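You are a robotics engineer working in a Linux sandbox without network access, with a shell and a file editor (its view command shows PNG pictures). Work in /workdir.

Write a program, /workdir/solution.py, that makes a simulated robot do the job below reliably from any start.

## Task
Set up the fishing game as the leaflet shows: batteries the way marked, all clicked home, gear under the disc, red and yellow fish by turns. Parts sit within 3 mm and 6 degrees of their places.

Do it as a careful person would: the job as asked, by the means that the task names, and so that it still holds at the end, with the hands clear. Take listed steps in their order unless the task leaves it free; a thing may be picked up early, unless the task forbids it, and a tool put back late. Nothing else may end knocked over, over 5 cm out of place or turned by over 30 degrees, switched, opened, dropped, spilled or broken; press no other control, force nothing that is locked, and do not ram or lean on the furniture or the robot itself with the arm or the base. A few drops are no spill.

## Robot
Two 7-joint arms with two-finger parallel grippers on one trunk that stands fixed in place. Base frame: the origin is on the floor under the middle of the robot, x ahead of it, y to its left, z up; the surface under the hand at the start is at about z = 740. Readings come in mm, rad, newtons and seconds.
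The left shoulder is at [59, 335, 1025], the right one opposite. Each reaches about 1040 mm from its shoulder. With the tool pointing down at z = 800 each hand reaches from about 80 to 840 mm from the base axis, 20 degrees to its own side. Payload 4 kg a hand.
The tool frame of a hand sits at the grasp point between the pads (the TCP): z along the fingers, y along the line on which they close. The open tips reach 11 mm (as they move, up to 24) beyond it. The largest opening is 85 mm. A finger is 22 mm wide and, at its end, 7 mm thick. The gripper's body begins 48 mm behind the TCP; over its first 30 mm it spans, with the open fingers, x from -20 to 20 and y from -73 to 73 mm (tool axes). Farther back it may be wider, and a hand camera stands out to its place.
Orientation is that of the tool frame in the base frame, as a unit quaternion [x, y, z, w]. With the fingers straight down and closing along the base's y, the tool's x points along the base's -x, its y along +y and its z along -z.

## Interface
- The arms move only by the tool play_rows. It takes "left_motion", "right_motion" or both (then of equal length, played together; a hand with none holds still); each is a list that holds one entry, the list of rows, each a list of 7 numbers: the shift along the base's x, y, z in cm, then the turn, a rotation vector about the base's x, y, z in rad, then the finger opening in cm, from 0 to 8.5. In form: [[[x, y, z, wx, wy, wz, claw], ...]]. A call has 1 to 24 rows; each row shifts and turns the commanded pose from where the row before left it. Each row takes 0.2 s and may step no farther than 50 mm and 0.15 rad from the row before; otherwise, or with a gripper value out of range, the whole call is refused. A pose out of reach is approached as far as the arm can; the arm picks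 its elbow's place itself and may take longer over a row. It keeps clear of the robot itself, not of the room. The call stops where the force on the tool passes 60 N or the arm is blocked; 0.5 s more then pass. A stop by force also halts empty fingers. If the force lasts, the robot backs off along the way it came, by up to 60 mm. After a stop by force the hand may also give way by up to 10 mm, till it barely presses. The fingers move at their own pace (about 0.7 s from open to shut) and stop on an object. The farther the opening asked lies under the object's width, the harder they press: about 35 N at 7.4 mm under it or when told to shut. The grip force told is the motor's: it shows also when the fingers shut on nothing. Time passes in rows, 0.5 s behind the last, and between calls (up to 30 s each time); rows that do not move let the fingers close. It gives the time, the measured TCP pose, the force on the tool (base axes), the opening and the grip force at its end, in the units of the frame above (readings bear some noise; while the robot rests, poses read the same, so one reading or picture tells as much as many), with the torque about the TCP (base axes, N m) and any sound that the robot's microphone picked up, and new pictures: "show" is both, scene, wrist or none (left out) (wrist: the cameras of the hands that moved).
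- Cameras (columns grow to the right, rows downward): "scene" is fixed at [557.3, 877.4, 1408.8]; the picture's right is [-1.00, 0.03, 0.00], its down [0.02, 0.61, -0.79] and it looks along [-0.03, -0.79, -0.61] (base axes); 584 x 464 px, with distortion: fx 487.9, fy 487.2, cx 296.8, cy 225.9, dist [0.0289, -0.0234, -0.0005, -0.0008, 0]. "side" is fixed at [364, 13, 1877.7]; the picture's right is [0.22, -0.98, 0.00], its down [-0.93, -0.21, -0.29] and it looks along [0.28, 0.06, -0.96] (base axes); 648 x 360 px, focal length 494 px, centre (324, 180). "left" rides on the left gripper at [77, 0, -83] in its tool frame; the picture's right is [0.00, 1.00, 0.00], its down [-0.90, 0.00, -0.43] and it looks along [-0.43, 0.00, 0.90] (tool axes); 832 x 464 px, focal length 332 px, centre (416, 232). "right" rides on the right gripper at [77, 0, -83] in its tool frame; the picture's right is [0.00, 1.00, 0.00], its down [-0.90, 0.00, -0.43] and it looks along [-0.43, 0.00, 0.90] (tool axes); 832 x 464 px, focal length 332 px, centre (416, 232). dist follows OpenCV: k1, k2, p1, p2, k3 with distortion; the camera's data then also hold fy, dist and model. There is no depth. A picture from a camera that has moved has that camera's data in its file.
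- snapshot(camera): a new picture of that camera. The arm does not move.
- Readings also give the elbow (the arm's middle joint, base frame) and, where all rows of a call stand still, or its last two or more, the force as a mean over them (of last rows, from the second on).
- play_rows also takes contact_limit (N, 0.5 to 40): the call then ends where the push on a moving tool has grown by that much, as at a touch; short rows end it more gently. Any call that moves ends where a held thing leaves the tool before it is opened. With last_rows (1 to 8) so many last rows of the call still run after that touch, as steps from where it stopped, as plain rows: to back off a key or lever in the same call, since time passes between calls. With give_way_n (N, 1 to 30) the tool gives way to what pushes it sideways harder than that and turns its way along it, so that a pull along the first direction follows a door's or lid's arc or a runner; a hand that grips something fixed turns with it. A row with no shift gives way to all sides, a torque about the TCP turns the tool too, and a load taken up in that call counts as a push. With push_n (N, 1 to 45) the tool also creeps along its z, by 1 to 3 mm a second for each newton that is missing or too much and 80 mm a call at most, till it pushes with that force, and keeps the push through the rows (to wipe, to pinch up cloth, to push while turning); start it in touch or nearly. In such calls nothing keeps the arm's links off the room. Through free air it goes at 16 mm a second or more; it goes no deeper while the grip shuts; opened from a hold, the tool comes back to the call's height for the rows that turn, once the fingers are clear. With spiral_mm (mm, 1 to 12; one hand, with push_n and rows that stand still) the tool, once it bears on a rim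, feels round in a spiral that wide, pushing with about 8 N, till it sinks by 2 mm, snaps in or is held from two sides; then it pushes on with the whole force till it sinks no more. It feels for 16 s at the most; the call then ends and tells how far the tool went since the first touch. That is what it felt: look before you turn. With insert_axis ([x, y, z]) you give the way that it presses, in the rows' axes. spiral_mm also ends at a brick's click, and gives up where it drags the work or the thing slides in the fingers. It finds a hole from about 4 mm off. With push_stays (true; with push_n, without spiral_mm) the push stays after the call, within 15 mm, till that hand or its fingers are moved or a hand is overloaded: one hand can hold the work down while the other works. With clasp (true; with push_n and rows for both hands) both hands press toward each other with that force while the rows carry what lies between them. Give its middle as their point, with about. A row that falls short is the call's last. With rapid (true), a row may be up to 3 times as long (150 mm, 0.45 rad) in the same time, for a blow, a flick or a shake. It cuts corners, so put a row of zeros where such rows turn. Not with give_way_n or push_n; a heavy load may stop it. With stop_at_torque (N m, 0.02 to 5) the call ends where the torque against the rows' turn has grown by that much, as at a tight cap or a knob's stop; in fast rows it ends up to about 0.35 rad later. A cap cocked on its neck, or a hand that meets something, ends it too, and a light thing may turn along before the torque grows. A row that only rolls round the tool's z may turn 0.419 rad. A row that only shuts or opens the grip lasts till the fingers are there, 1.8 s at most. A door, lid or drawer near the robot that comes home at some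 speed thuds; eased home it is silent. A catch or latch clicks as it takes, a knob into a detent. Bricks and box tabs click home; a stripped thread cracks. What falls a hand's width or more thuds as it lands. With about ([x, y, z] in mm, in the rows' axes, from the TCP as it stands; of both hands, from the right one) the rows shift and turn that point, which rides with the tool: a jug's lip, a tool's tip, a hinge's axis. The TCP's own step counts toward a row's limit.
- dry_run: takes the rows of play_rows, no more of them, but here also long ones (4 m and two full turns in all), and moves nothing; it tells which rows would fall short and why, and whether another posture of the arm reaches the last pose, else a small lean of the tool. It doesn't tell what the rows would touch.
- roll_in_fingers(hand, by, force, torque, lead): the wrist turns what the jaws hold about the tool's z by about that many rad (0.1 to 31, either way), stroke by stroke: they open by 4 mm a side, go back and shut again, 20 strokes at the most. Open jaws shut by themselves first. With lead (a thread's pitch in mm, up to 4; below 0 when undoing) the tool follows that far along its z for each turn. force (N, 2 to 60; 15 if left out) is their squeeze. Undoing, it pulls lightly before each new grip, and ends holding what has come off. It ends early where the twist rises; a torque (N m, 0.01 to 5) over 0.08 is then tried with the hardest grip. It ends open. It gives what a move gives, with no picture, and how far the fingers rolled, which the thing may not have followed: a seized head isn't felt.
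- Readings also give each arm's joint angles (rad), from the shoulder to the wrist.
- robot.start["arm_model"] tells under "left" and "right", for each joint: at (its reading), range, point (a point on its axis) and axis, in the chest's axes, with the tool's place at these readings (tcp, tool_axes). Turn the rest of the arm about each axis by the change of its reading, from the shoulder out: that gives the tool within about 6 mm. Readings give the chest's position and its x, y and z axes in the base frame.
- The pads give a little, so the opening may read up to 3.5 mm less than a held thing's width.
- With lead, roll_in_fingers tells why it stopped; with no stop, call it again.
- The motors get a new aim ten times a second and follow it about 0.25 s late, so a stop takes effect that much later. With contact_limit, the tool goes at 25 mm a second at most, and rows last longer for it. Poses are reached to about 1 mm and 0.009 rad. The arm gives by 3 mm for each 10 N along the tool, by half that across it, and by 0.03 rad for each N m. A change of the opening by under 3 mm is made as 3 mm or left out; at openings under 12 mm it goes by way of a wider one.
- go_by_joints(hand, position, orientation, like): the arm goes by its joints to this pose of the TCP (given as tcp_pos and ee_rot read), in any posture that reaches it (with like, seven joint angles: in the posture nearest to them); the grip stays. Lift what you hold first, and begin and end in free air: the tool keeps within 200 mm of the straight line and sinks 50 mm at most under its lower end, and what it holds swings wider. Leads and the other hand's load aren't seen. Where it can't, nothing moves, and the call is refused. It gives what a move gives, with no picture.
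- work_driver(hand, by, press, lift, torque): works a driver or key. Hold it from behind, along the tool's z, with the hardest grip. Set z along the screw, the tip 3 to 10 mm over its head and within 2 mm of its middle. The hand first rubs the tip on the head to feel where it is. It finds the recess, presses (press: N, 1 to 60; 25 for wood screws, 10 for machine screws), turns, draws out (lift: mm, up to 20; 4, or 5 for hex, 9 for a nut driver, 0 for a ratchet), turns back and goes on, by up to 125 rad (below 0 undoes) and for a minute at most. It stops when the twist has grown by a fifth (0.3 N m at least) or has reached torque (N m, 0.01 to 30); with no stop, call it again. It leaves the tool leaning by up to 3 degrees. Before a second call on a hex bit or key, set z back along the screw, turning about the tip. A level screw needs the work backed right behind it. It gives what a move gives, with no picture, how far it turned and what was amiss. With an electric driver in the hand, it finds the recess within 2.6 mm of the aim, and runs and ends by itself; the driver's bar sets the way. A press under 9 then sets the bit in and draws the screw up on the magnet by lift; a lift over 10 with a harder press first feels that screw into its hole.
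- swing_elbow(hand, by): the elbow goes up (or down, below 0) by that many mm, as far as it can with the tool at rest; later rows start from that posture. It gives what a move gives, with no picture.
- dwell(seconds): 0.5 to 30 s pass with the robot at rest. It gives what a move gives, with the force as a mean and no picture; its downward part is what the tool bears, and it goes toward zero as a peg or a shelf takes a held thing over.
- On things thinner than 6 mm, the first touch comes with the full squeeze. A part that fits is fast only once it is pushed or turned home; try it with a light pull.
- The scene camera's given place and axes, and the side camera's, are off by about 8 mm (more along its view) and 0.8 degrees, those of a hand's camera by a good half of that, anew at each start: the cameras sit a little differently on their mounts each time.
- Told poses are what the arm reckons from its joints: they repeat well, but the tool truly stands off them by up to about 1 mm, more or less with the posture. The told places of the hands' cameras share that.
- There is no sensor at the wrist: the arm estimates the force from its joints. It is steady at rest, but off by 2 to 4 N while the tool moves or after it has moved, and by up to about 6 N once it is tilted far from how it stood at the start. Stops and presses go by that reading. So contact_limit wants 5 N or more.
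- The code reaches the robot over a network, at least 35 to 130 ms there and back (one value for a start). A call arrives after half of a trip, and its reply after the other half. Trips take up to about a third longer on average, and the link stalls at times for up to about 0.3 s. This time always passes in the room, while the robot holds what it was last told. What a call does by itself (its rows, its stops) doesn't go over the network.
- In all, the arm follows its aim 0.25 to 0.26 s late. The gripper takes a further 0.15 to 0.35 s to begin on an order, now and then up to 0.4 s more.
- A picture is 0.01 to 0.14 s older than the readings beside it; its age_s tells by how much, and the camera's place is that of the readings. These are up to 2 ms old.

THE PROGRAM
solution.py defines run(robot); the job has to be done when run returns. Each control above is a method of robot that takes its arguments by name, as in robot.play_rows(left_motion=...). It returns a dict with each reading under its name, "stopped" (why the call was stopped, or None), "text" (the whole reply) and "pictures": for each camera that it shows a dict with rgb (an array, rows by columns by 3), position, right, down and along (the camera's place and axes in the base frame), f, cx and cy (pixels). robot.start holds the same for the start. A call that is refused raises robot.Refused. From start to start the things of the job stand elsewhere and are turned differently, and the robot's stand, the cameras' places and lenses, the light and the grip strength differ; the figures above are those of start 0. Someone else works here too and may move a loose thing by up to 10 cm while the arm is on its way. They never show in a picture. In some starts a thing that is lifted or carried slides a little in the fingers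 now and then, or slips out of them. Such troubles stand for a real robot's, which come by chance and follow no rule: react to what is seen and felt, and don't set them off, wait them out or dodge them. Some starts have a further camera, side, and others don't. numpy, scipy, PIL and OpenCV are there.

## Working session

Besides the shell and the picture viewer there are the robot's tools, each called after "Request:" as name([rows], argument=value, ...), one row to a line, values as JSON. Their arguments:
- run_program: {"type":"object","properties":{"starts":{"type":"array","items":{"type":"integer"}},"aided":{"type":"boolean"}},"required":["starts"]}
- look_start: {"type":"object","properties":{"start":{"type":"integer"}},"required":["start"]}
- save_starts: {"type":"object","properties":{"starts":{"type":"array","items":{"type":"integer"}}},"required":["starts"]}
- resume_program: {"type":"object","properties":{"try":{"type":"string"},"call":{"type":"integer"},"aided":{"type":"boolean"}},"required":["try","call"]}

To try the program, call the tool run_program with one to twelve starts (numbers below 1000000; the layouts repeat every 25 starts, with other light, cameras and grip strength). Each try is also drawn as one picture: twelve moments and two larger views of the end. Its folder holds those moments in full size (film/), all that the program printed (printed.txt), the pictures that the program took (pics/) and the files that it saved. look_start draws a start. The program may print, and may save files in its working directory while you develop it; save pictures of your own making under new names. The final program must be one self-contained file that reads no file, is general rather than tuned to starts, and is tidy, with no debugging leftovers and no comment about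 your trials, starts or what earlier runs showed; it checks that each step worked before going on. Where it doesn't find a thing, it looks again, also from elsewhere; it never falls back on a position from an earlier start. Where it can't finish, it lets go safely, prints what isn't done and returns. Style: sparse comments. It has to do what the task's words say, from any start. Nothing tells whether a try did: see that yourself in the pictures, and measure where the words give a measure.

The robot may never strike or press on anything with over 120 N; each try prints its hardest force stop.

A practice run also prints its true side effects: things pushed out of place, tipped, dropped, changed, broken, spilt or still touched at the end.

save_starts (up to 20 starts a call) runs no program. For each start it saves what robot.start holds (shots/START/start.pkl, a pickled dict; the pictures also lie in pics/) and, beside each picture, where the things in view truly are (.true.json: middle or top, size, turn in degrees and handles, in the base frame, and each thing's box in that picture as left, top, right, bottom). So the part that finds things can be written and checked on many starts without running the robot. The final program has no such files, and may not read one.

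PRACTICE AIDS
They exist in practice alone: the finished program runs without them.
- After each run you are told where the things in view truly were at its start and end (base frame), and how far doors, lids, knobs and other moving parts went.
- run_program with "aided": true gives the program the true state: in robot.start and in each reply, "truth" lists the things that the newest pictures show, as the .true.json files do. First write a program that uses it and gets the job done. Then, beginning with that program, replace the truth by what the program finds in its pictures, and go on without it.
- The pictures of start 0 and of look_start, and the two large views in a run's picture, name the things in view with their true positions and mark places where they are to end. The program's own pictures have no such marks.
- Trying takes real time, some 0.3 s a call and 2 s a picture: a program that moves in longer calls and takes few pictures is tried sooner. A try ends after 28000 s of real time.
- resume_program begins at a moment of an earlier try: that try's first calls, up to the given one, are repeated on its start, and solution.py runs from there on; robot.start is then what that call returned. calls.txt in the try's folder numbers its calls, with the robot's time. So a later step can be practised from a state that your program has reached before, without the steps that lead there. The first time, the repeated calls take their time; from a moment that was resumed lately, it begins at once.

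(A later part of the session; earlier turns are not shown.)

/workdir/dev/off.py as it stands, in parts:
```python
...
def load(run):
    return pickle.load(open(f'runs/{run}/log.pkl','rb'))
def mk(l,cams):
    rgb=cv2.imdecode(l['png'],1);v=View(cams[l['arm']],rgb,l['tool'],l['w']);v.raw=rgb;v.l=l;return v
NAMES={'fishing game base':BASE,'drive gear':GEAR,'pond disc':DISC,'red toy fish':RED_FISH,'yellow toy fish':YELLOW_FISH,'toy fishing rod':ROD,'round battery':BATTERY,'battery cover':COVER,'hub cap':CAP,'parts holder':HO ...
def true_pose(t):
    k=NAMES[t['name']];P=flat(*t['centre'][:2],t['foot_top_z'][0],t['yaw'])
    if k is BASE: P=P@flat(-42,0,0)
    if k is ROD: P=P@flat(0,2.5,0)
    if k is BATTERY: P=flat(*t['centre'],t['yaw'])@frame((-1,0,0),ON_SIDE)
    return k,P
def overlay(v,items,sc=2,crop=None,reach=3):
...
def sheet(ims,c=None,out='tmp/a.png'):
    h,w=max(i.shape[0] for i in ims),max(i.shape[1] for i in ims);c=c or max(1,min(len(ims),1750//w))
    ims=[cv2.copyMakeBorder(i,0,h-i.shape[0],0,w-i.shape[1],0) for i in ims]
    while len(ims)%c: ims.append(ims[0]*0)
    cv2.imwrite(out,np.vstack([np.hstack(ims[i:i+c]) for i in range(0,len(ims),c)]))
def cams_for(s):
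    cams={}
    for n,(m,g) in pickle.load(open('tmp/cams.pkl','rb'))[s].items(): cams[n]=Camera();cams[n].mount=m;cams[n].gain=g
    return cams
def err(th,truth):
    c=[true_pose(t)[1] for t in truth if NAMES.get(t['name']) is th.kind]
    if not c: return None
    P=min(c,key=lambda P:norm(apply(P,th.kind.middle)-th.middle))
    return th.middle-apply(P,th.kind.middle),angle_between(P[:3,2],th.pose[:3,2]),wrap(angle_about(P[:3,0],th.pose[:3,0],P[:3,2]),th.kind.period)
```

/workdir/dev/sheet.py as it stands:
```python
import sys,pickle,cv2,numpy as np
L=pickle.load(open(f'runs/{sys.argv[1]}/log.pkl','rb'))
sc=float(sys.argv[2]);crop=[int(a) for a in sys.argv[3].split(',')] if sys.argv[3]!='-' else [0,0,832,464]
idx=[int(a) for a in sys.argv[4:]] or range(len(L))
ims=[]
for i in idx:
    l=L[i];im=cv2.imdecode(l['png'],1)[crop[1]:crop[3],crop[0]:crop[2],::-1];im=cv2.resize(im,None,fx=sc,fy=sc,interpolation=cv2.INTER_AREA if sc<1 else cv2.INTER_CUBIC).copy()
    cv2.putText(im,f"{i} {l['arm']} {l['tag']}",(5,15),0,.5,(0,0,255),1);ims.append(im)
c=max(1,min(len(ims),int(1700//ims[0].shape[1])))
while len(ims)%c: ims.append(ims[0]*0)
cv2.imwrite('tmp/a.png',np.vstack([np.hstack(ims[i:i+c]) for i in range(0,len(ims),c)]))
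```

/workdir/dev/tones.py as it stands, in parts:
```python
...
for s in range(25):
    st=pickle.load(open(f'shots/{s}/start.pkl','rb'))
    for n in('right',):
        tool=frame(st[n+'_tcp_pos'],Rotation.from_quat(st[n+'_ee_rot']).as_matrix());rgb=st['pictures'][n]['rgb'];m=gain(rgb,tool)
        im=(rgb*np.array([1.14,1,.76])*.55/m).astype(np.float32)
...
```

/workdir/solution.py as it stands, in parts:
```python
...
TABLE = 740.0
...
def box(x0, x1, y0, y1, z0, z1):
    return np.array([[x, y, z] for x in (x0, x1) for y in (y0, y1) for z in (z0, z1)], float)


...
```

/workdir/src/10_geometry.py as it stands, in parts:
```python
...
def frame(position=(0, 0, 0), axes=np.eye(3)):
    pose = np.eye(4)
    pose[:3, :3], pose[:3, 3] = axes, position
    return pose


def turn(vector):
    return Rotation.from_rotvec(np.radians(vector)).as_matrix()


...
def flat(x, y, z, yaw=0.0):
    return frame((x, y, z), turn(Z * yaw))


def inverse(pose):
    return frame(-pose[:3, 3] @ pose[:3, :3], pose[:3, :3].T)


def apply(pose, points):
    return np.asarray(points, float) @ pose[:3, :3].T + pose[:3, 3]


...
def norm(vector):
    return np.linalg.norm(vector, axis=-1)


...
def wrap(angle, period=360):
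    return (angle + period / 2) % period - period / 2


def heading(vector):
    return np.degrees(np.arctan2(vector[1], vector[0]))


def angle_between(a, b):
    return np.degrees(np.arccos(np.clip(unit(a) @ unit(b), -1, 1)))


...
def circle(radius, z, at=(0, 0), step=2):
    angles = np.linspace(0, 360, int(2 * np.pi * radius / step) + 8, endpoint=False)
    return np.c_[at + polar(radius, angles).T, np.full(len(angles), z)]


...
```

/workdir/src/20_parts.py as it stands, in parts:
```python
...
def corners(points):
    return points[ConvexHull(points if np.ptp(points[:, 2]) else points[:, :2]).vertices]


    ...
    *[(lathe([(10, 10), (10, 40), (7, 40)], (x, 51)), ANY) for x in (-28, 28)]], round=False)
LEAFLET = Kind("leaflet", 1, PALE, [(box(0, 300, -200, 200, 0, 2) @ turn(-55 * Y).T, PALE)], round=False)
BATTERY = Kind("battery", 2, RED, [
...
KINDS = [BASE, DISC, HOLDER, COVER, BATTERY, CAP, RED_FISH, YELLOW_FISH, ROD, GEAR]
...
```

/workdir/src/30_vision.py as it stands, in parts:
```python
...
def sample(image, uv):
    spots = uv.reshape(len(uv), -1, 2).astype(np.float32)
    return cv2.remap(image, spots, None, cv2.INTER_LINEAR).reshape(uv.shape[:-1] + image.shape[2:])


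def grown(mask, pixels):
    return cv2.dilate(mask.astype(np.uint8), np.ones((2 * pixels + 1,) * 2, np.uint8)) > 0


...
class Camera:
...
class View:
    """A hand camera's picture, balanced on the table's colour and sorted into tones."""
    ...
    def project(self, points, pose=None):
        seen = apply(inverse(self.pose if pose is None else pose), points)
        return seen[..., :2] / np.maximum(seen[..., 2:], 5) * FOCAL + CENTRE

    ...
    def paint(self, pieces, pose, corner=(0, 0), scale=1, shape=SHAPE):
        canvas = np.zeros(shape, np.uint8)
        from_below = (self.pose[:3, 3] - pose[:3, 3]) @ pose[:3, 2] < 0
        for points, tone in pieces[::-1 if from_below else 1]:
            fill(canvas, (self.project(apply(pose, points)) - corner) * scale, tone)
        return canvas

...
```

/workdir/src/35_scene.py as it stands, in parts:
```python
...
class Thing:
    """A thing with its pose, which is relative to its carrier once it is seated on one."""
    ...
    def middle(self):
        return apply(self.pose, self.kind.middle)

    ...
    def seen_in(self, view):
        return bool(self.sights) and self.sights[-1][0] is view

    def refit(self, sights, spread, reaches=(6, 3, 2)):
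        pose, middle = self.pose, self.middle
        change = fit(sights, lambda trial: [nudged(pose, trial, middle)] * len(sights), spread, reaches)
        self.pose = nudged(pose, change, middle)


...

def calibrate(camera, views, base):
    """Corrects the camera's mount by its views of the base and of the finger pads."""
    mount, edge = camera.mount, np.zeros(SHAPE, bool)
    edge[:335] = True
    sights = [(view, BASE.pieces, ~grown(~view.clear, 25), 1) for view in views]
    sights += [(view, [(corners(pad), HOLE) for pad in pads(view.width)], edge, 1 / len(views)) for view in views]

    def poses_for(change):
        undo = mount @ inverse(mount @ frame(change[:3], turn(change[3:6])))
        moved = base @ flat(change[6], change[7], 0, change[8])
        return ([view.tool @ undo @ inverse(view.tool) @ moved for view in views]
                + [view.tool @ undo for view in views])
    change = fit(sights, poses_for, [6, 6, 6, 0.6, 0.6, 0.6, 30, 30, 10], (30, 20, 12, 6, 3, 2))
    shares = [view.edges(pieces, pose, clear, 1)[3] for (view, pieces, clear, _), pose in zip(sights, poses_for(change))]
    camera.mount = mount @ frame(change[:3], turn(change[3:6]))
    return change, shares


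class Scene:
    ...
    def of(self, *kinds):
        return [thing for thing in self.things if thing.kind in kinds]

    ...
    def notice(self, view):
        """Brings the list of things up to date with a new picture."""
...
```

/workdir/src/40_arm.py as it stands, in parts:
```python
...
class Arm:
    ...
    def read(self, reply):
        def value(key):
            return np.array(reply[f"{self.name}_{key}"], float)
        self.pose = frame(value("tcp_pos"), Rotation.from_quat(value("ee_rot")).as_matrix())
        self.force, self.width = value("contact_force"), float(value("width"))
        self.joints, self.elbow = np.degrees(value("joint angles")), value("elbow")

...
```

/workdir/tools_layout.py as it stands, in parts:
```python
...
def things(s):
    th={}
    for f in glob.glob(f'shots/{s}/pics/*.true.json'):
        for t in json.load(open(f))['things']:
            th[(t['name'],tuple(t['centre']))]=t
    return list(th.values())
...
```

View /workdir/tmp/a.png

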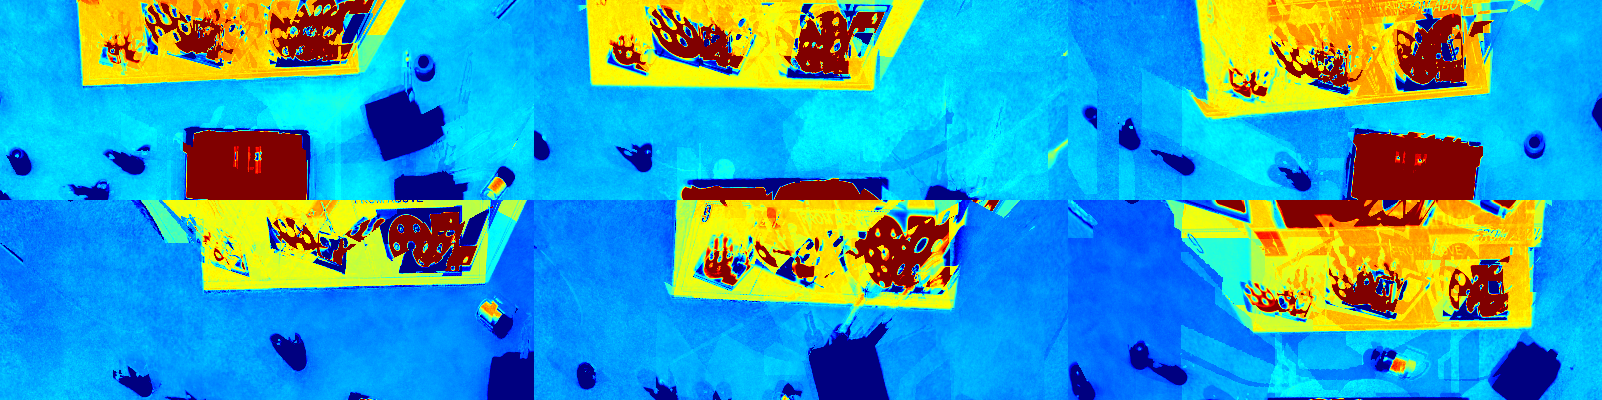

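```bash
cd /workdir && python3 - <<'E'
s=open('src/35_scene.py').read()
s=s.replace('''def calibrate(''','''def find_leaflet(views):
    """Seen from above, the leaflet's foot is a long pale strip at the same place in all views."""
    x, y = np.mgrid[650:1050:3, -500:500:3]
    grid = np.dstack([x, y, np.full(x.shape, TABLE)])
    total, count = 0.0067, 0.01
    for view in views:
        colours, clear = (sample(image, view.project(grid)) for image in (view.rgb, view.clear.astype(np.float32)))
        total, count = total + clear * np.clip(colours[..., 2] / (colours[..., 0] + 1e-3), 0.66, 0.8), count + clear
    results = []
    for yaw in range(-20, 21):
        back, side = np.tensordot(turn(-yaw * Z)[:2, :2], np.mgrid[-99:100:3, -240:241:3], 1)
        paper = (back > 0) & (back < 15) & (abs(side) < 210)
        around = (abs(back) < 15) & (abs(side) < 235) & ~paper
        step = cv2.filter2D(total / count, -1, paper / paper.sum() - around / around.sum())
        results.append((step.max(), flat(*grid.reshape(-1, 3)[step.argmax()], yaw)))
    step, pose = max(results, key=first)
    return [Thing(LEAFLET, pose)] if step > 0.035 else []


def calibrate(''')
open('src/35_scene.py','w').write(s)
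s=open('src/20_parts.py').read()
s=s.replace("box(0, 300, -200, 200, 0, 2)","box(0, 300, -212, 212, 0, 2)")
open('src/20_parts.py','w').write(s)
E
cat > dev/track.py <<'E'
exec(open('dev/off.py').read())
ims=[]
for s in map(int,sys.argv[1:]):
    L=load(f'007_start{s}');cams=cams_for(s);S=Scene()
    V=[mk(l,cams) for l in L];S.things+=find_leaflet([v for v in V if v.l['tag'] in('start','in','base','out')])
    print('START',s,S.things[0].pose[:2,3])
    for i,v in enumerate(V):
        before=list(S.things);t=time.time();S.notice(v);t=time.time()-t;msg=[]
        for th in before:
            if th not in S.things:
                e=err(th,v.l['truth']);ok=e and norm(e[0])<8 and e[1]<15
                msg.append(f"{'LOST' if ok else '-'}{th.kind.name}")
                if ok: ims.append(overlay(v,[(th.kind.pieces,th.pose)],2,[*v.project(th.middle),120,120]))
        for th in S.things:
            if th.seen_in(v):
                e=err(th,v.l['truth']);bad=not e or norm(e[0])>3.5 or e[1]>5 or (not th.kind.round and abs(wrap(e[2],180))>3)
                if bad and th not in before: ims.append(overlay(v,[(th.kind.pieces,th.pose)],2,[*v.project(th.middle),120,120]))
                if bad or NAMES.get(v.l['tag']) is th.kind and norm(th.middle[:2]-v.tool[:2,3])<15: msg.append(f"{'BAD ' if bad else ''}{th.kind.name}{np.round(th.match,2) if th not in before else ''} {e and (e[0].round(1).tolist(),round(e[1]))}")
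        if msg: print(i,v.l['tag'][:6],round(t,1),len(S.things),'; '.join(msg))
    print('missing',[(k.name,len(S.of(k))) for k in KINDS if len(S.of(k))!=k.count])
if ims: sheet(ims[:35])
E
python3 dev/track.py 0 7
```

```text
START 0 [881.  67.]
0 start 3.8 12 BAD cover[0.9 0.9] ([0.4, -3.2, 0.0], 0); BAD hub cap[0.73 0.77] ([2.7, -3.7, -0.0], 0)
1 start 1.2 13 BAD cover ([-1.1, 1.4, -0.0], 0); BAD yellow fish ([-6.2, -4.9, 5.3], 0)
2 out 0.4 15 BAD gear[0.87 0.83] ([37.9, 435.8, 27.0], 0); BAD gear[0.79 0.87] ([-252.0, 801.5, -0.0], 0)
4 in 0.4 14 -gear; BAD cover ([-0.4, -3.2, -0.0], 0)
5 base 0.3 14 BAD cover ([-1.4, -3.2, -0.0], 0)
7 pond d 0.3 14 disc ([0.8, -1.3, 0.1], 0)
8 red to 0.3 14 red fish ([1.0, -1.1, -0.0], 0)
10 red to 0.2 14 red fish ([1.0, -0.1, -0.0], 0)
11 in 1.1 15 BAD cover ([-0.7, 4.0, 0.0], 0)
12 base 0.3 16 BAD gear[0.61 0.71] ([182.9, 194.2, 27.9], 0)
13 base 0.3 16 BAD gear ([191.0, 199.4, 8.9], 0)
14 drive  0.5 17 BAD cover ([-4.3, 0.2, 2.5], 11); gear ([-0.5, 0.2, 0.0], 0); BAD rod[0.62 0.8 ] ([11.6, -7.1, -10.0], 0)
15 toy fi 0.7 18 BAD cover ([-0.5, -2.1, 0.2], 10); BAD rod[0.72 0.83] ([2.1, -3.9, -10.0], 0)
16 toy fi 1.1 17 -rod; BAD cover ([0.9, -0.8, 0.0], 0); BAD rod ([-1.5, 1.5, -12.6], 0)
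17 round  0.4 18 battery[0.79 0.78] ([-0.5, 1.0, -0.3], 1)
18 round  0.6 17 -rod; BAD cover ([-3.4, 3.1, 0.0], 0); battery ([0.1, 0.7, -0.3], 0)
19 batter 1.4 18 BAD cover ([-3.8, 2.6, 0.7], 10); BAD rod[0.71 0.79] ([2.1, -3.0, -10.0], 0)
20 hub ca 0.6 19 BAD cover ([-0.5, 3.9, 0.2], 0)
missing [('gear', 3)]
START 7 [869. 106.]
0 start 3.7 18 BAD battery[0.81 0.79] ([2.3, 3.4, -0.2], 0); BAD rod[0.61 0.77] ([10.0, -8.6, -10.0], 0); BAD rod[0.55 0.71] ([9.9, -6.2, -10.0], 0); BAD gear[0.9 0.9] ([86.5, 317.1, 31.9], 0)
1 start 0.4 18 BAD battery ([4.7, -4.5, -7.4], 0); BAD hub cap ([2.3, -0.7, -2.6], 10); BAD rod ([6.2, -3.0, -6.9], 0); BAD rod ([5.9, -1.5, -5.9], 0)
2 out 0.3 19 BAD gear[0.7 0.7] ([-1.7, 617.1, 26.9], 0)
3 out 0.2 19 BAD rod ([2.9, 0.7, -8.5], 0)
4 in 0.4 18 -gear; BAD hub cap ([2.4, 4.6, 2.2], 9); BAD gear ([91.4, 312.6, 25.8], 0)
5 base 0.2 18 BAD gear ([90.8, 309.5, 20.4], 0)
7 pond d 0.3 18 disc ([-0.1, 0.7, 0.1], 0)
9 yellow 0.7 18 yellow fish ([1.6, 1.5, -0.0], 0)
11 in 0.4 17 LOSTbattery; BAD rod ([2.1, 2.4, -5.7], 0)
13 base 0.5 19 BAD gear[0.85 0.8 ] ([77.7, 429.3, 28.0], 0); BAD gear[0.83 0.76] ([102.7, 429.5, 28.0], 0)
14 drive  0.2 19 gear ([-1.2, -0.6, -0.0], 0)
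15 toy fi 0.2 19 BAD rod ([-0.5, 0.3, -14.8], 0)
16 toy fi 1.2 17 LOSTrod; -rod
17 round  0.4 16 -gear; -gear; battery[0.89 0.87] ([-0.7, 0.1, -0.2], 0)
18 round  0.2 16 battery ([-0.2, 0.2, -0.3], 1)
19 batter 0.2 16 cover ([-0.5, -0.4, -0.2], 0)
20 hub ca 0.9 15 LOSTcover; hub cap ([-0.2, -0.7, -0.1], 0)
missing [('cover', 0), ('rod', 0), ('gear', 2)]
```

View /workdir/tmp/a.png

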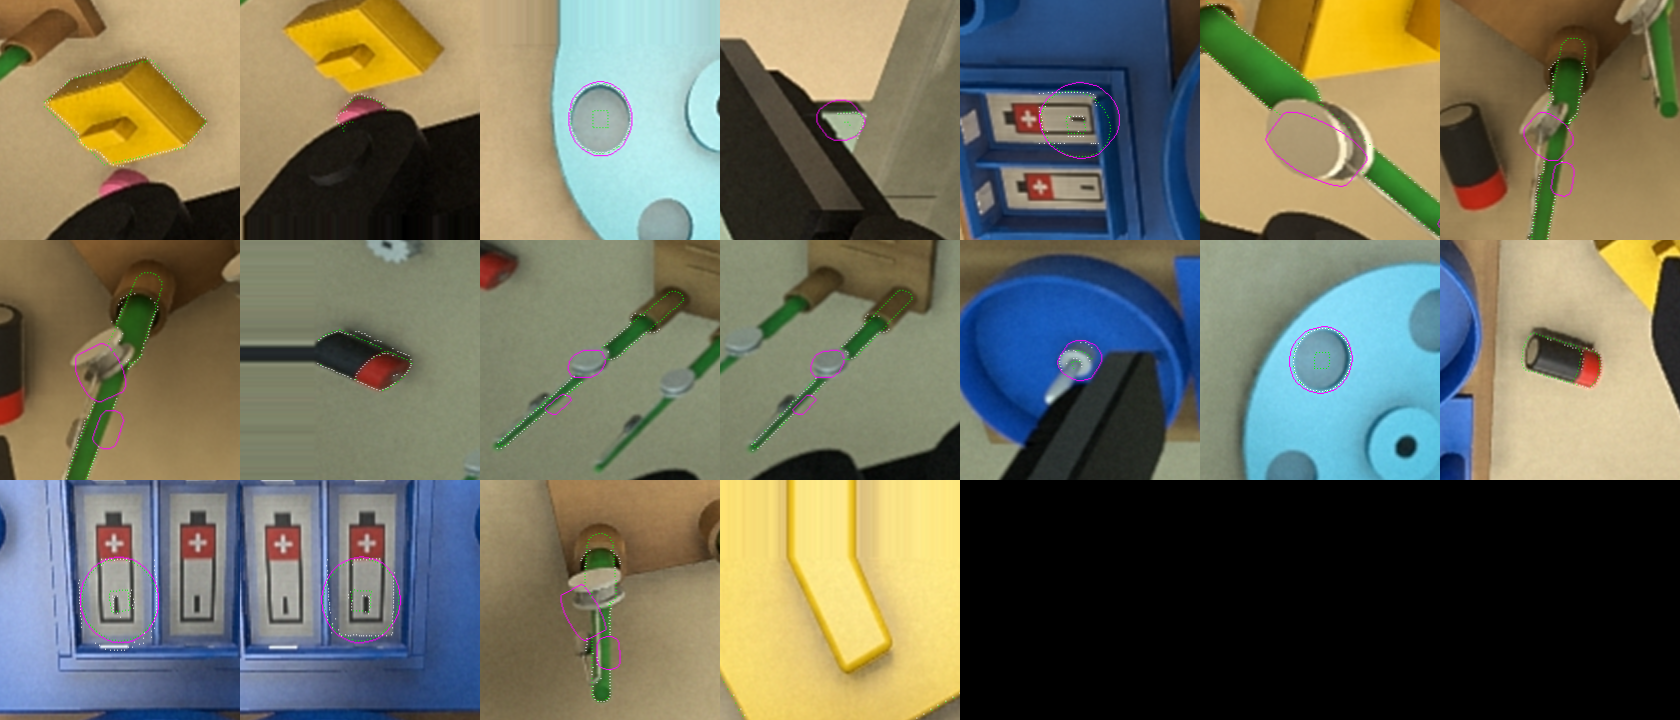

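```bash
cd /workdir && python3 dev/sheet.py 007_start7 0.5 - 0 1 2 3 4 11 20 19 16 17 14 7
```

```text
(no output)
```

View /workdir/tmp/a.png

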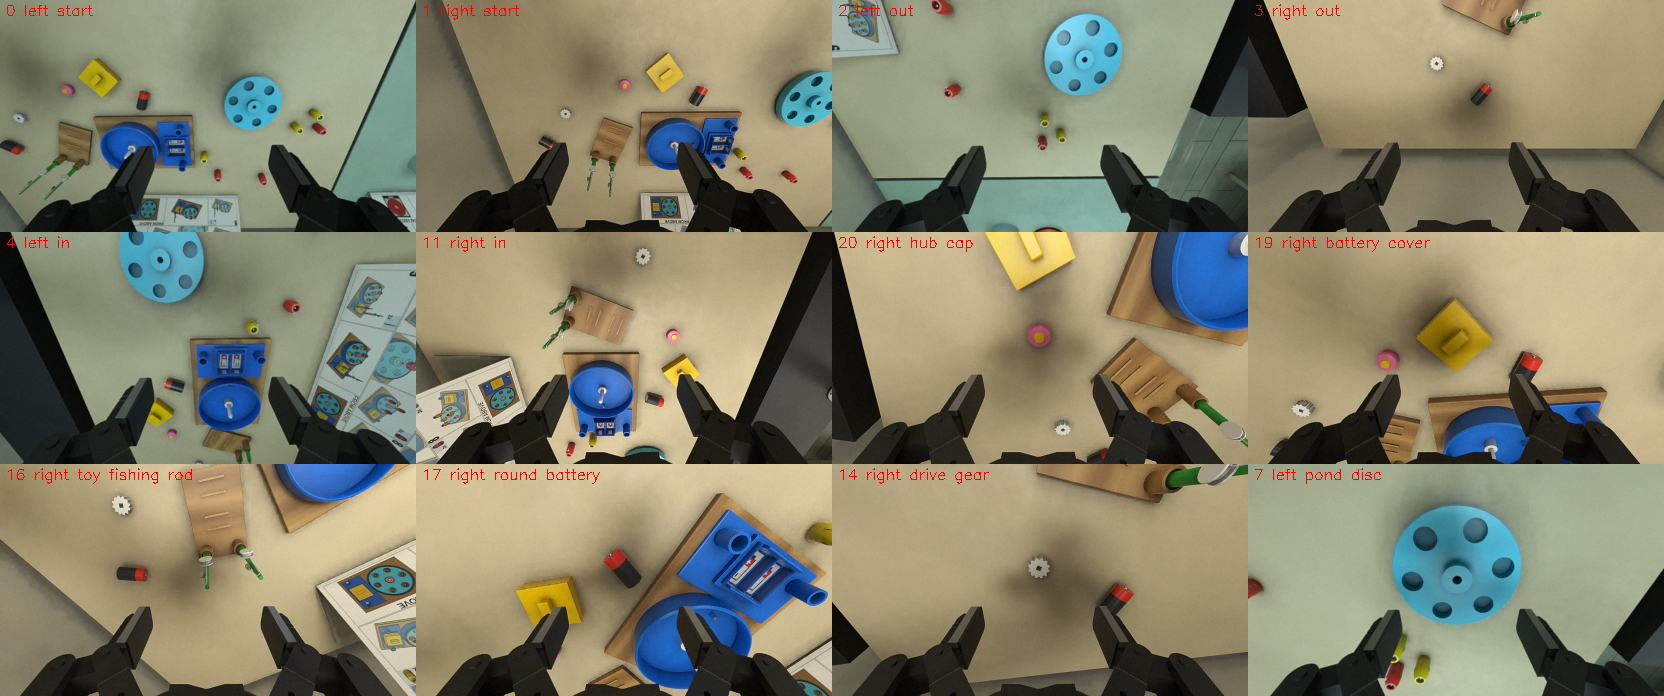

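```bash
cd /workdir && cat > tmp/t.py <<'E'
exec(open('dev/off.py').read())
ims=[];im2=[]
for s in(0,7,10,20,23):
    L=load(f'007_start{s}');cams=cams_for(s);V=[mk(l,cams) for l in L]
    T=L[1]['truth']
    for t in T:
        k,P=true_pose(t)
        if k not in(ROD,RED_FISH,YELLOW_FISH): continue
        th=Thing(k,P);W=[]
        for v in V:
            uv=v.project(th.middle)
            if norm(v.pose[:3,3]-th.middle)<300 and sample(v.clear.astype(np.float32),uv[None])[0]==1: W.append(v)
        if not W: continue
        th.refit([(v,k.pieces,v.clear,1) for v in W],(2,2,.1,1,1,.01))
        for v in W:
            if k is ROD:
                d=th.middle-v.pose[:3,3]
                if angle_between(d,-Z)>25 and norm(d)<250 and len(ims)<16: ims.append(overlay(v,[(k.pieces,th.pose)],2,[*v.project(apply(th.pose,85*Z)),108,108]))
            elif norm(v.pose[:3,3]-th.middle)<215 and len(im2)<20:
                th.refit([(v,k.pieces,v.clear,1)],(2,2,.1,.1,.1,.01))
                a,z=np.meshgrid(np.arange(-270,90,360/432),np.arange(40,10,-.25));r=np.interp(z,[10,18,26,33,38,40],[11.7,12,12,10.7,8.5,7])+.3
                g=np.dstack([r*np.cos(np.radians(a)),r*np.sin(np.radians(a)),z]);im=sample(v.raw,v.project(apply(th.pose,g)))[...,::-1].copy()
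                c=apply(inverse(th.pose),v.pose[:3,3]);im[np.abs(wrap(a-heading(c)))>95]//=4;im[::4,216]=255;im[52,::6]=255
                for q in(-40,40): im[::8,216+int(q*1.2)]=255
                im2.append(im)
sheet(ims,8);A=cv2.imread('tmp/a.png');sheet(im2,4);sheet([A,cv2.imread('tmp/a.png')],1)
E
python3 tmp/t.py
```

```text
(no output)
```

View /workdir/tmp/a.png

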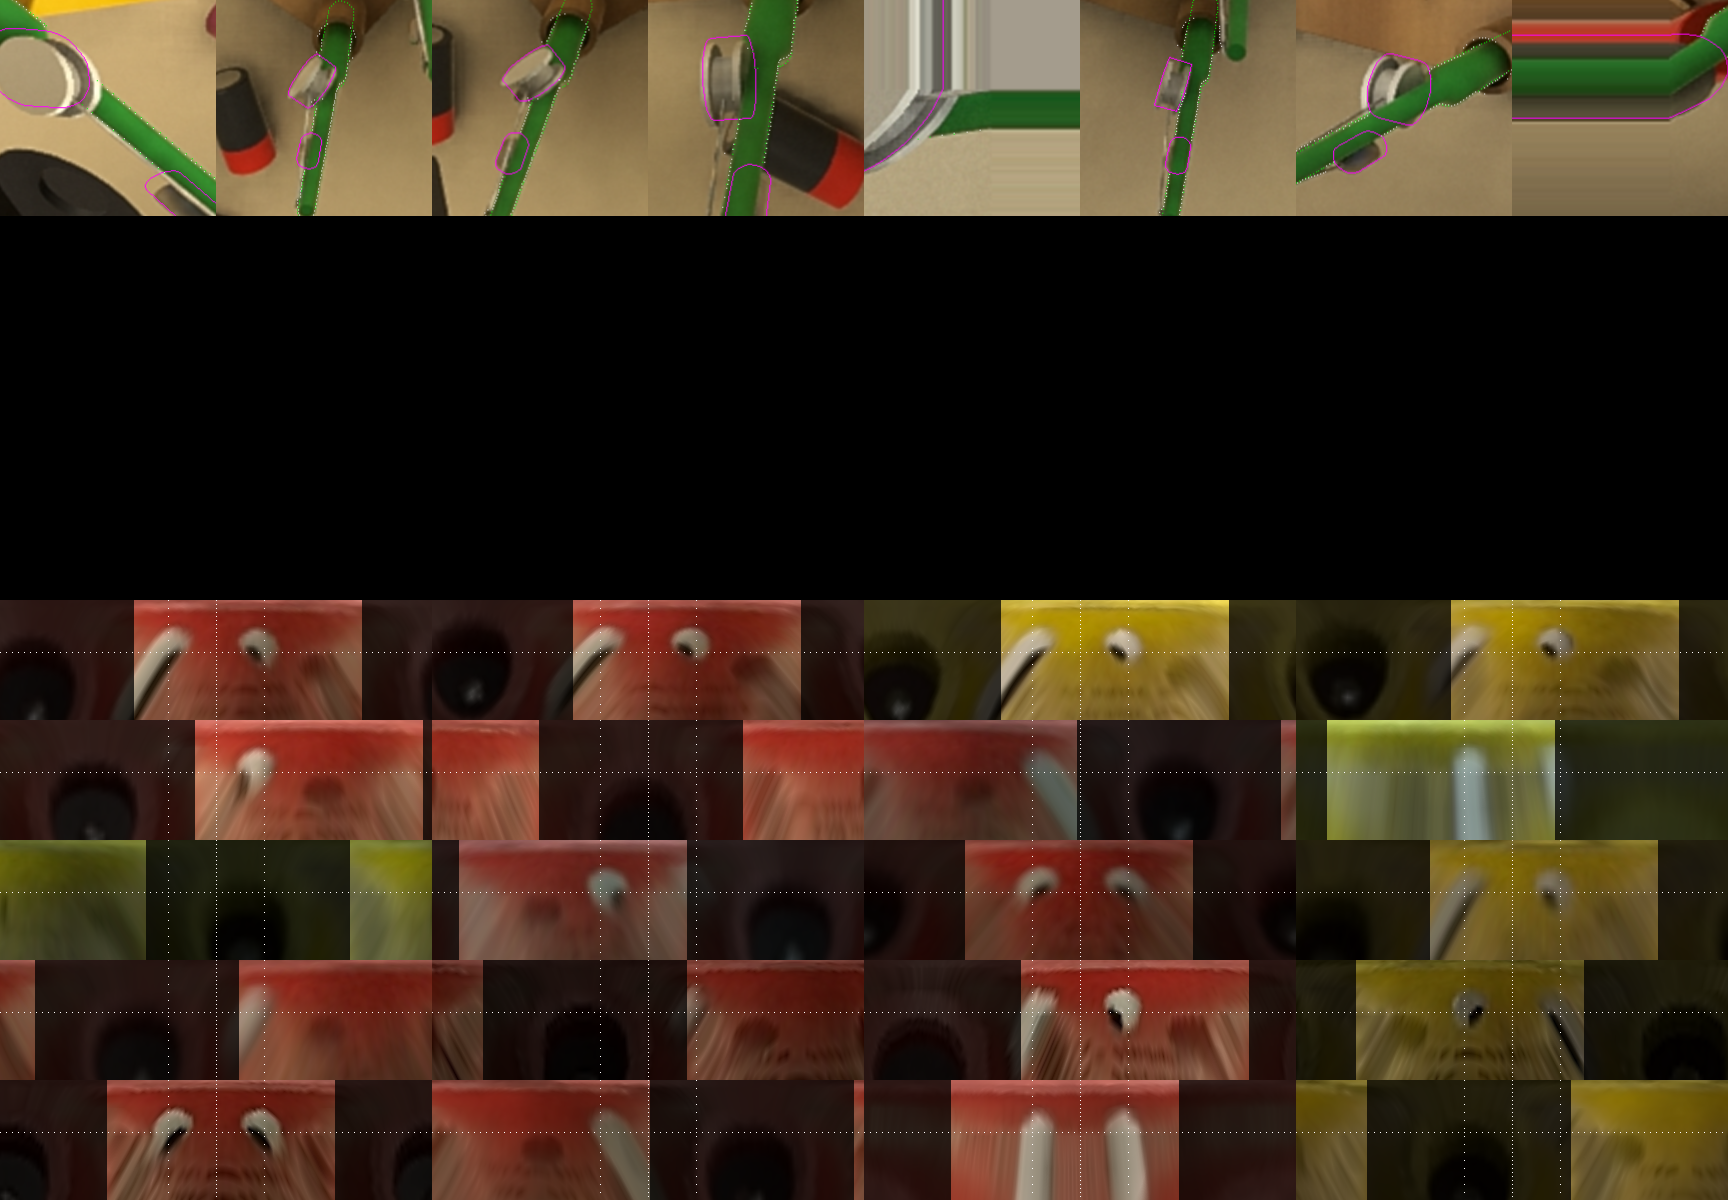

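```bash
cd /workdir && cat > tmp/t.py <<'E'
exec(open('dev/off.py').read())
from tools_layout import things
ims=[]
for s in range(0,25,2):
    st=pickle.load(open(f'shots/{s}/start.pkl','rb'))
    for n in('right','left'):
        tool=frame(st[n+'_tcp_pos'],Rotation.from_quat(st[n+'_ee_rot']).as_matrix());raw=st['pictures'][n]['rgb'];v=View(Camera(),raw,tool,85.)
        rgb=cv2.GaussianBlur((raw+np.float32(.5))*v.camera.gain,(0,0),1);t=np.log(rgb/TABLE_COLOUR);t-=t[...,1:2].copy()
        im=np.zeros((200,200,3),np.uint8);allm=np.zeros(SHAPE,bool);wood=allm.copy()
        for q in things(s):
            k,P=true_pose(q);m=v.paint(k.pieces,P);allm|=grown(m,14)
            if k is HOLDER: wood=~grown(m!=WOOD,8)
        tab=(v.paint([(corners(box(260,810,-600,470,740,740)),1)],np.eye(4))>0)&~allm&~grown(~v.clear,25)
        for m,c in((tab,(255,255,255)),(wood&~grown(~v.clear,25),(0,128,255))):
            p=np.clip(t[m][:,[0,2]]*200+100,0,199).astype(int);im[199-p[:,1],p[:,0]]=c
        cv2.circle(im,(100,100),26,(0,255,0));cv2.putText(im,f'{s}{n[0]}',(2,12),0,.4,(0,0,255));ims.append(im)
sheet(ims,9)
E
python3 tmp/t.py
```

```text
(no output)
```

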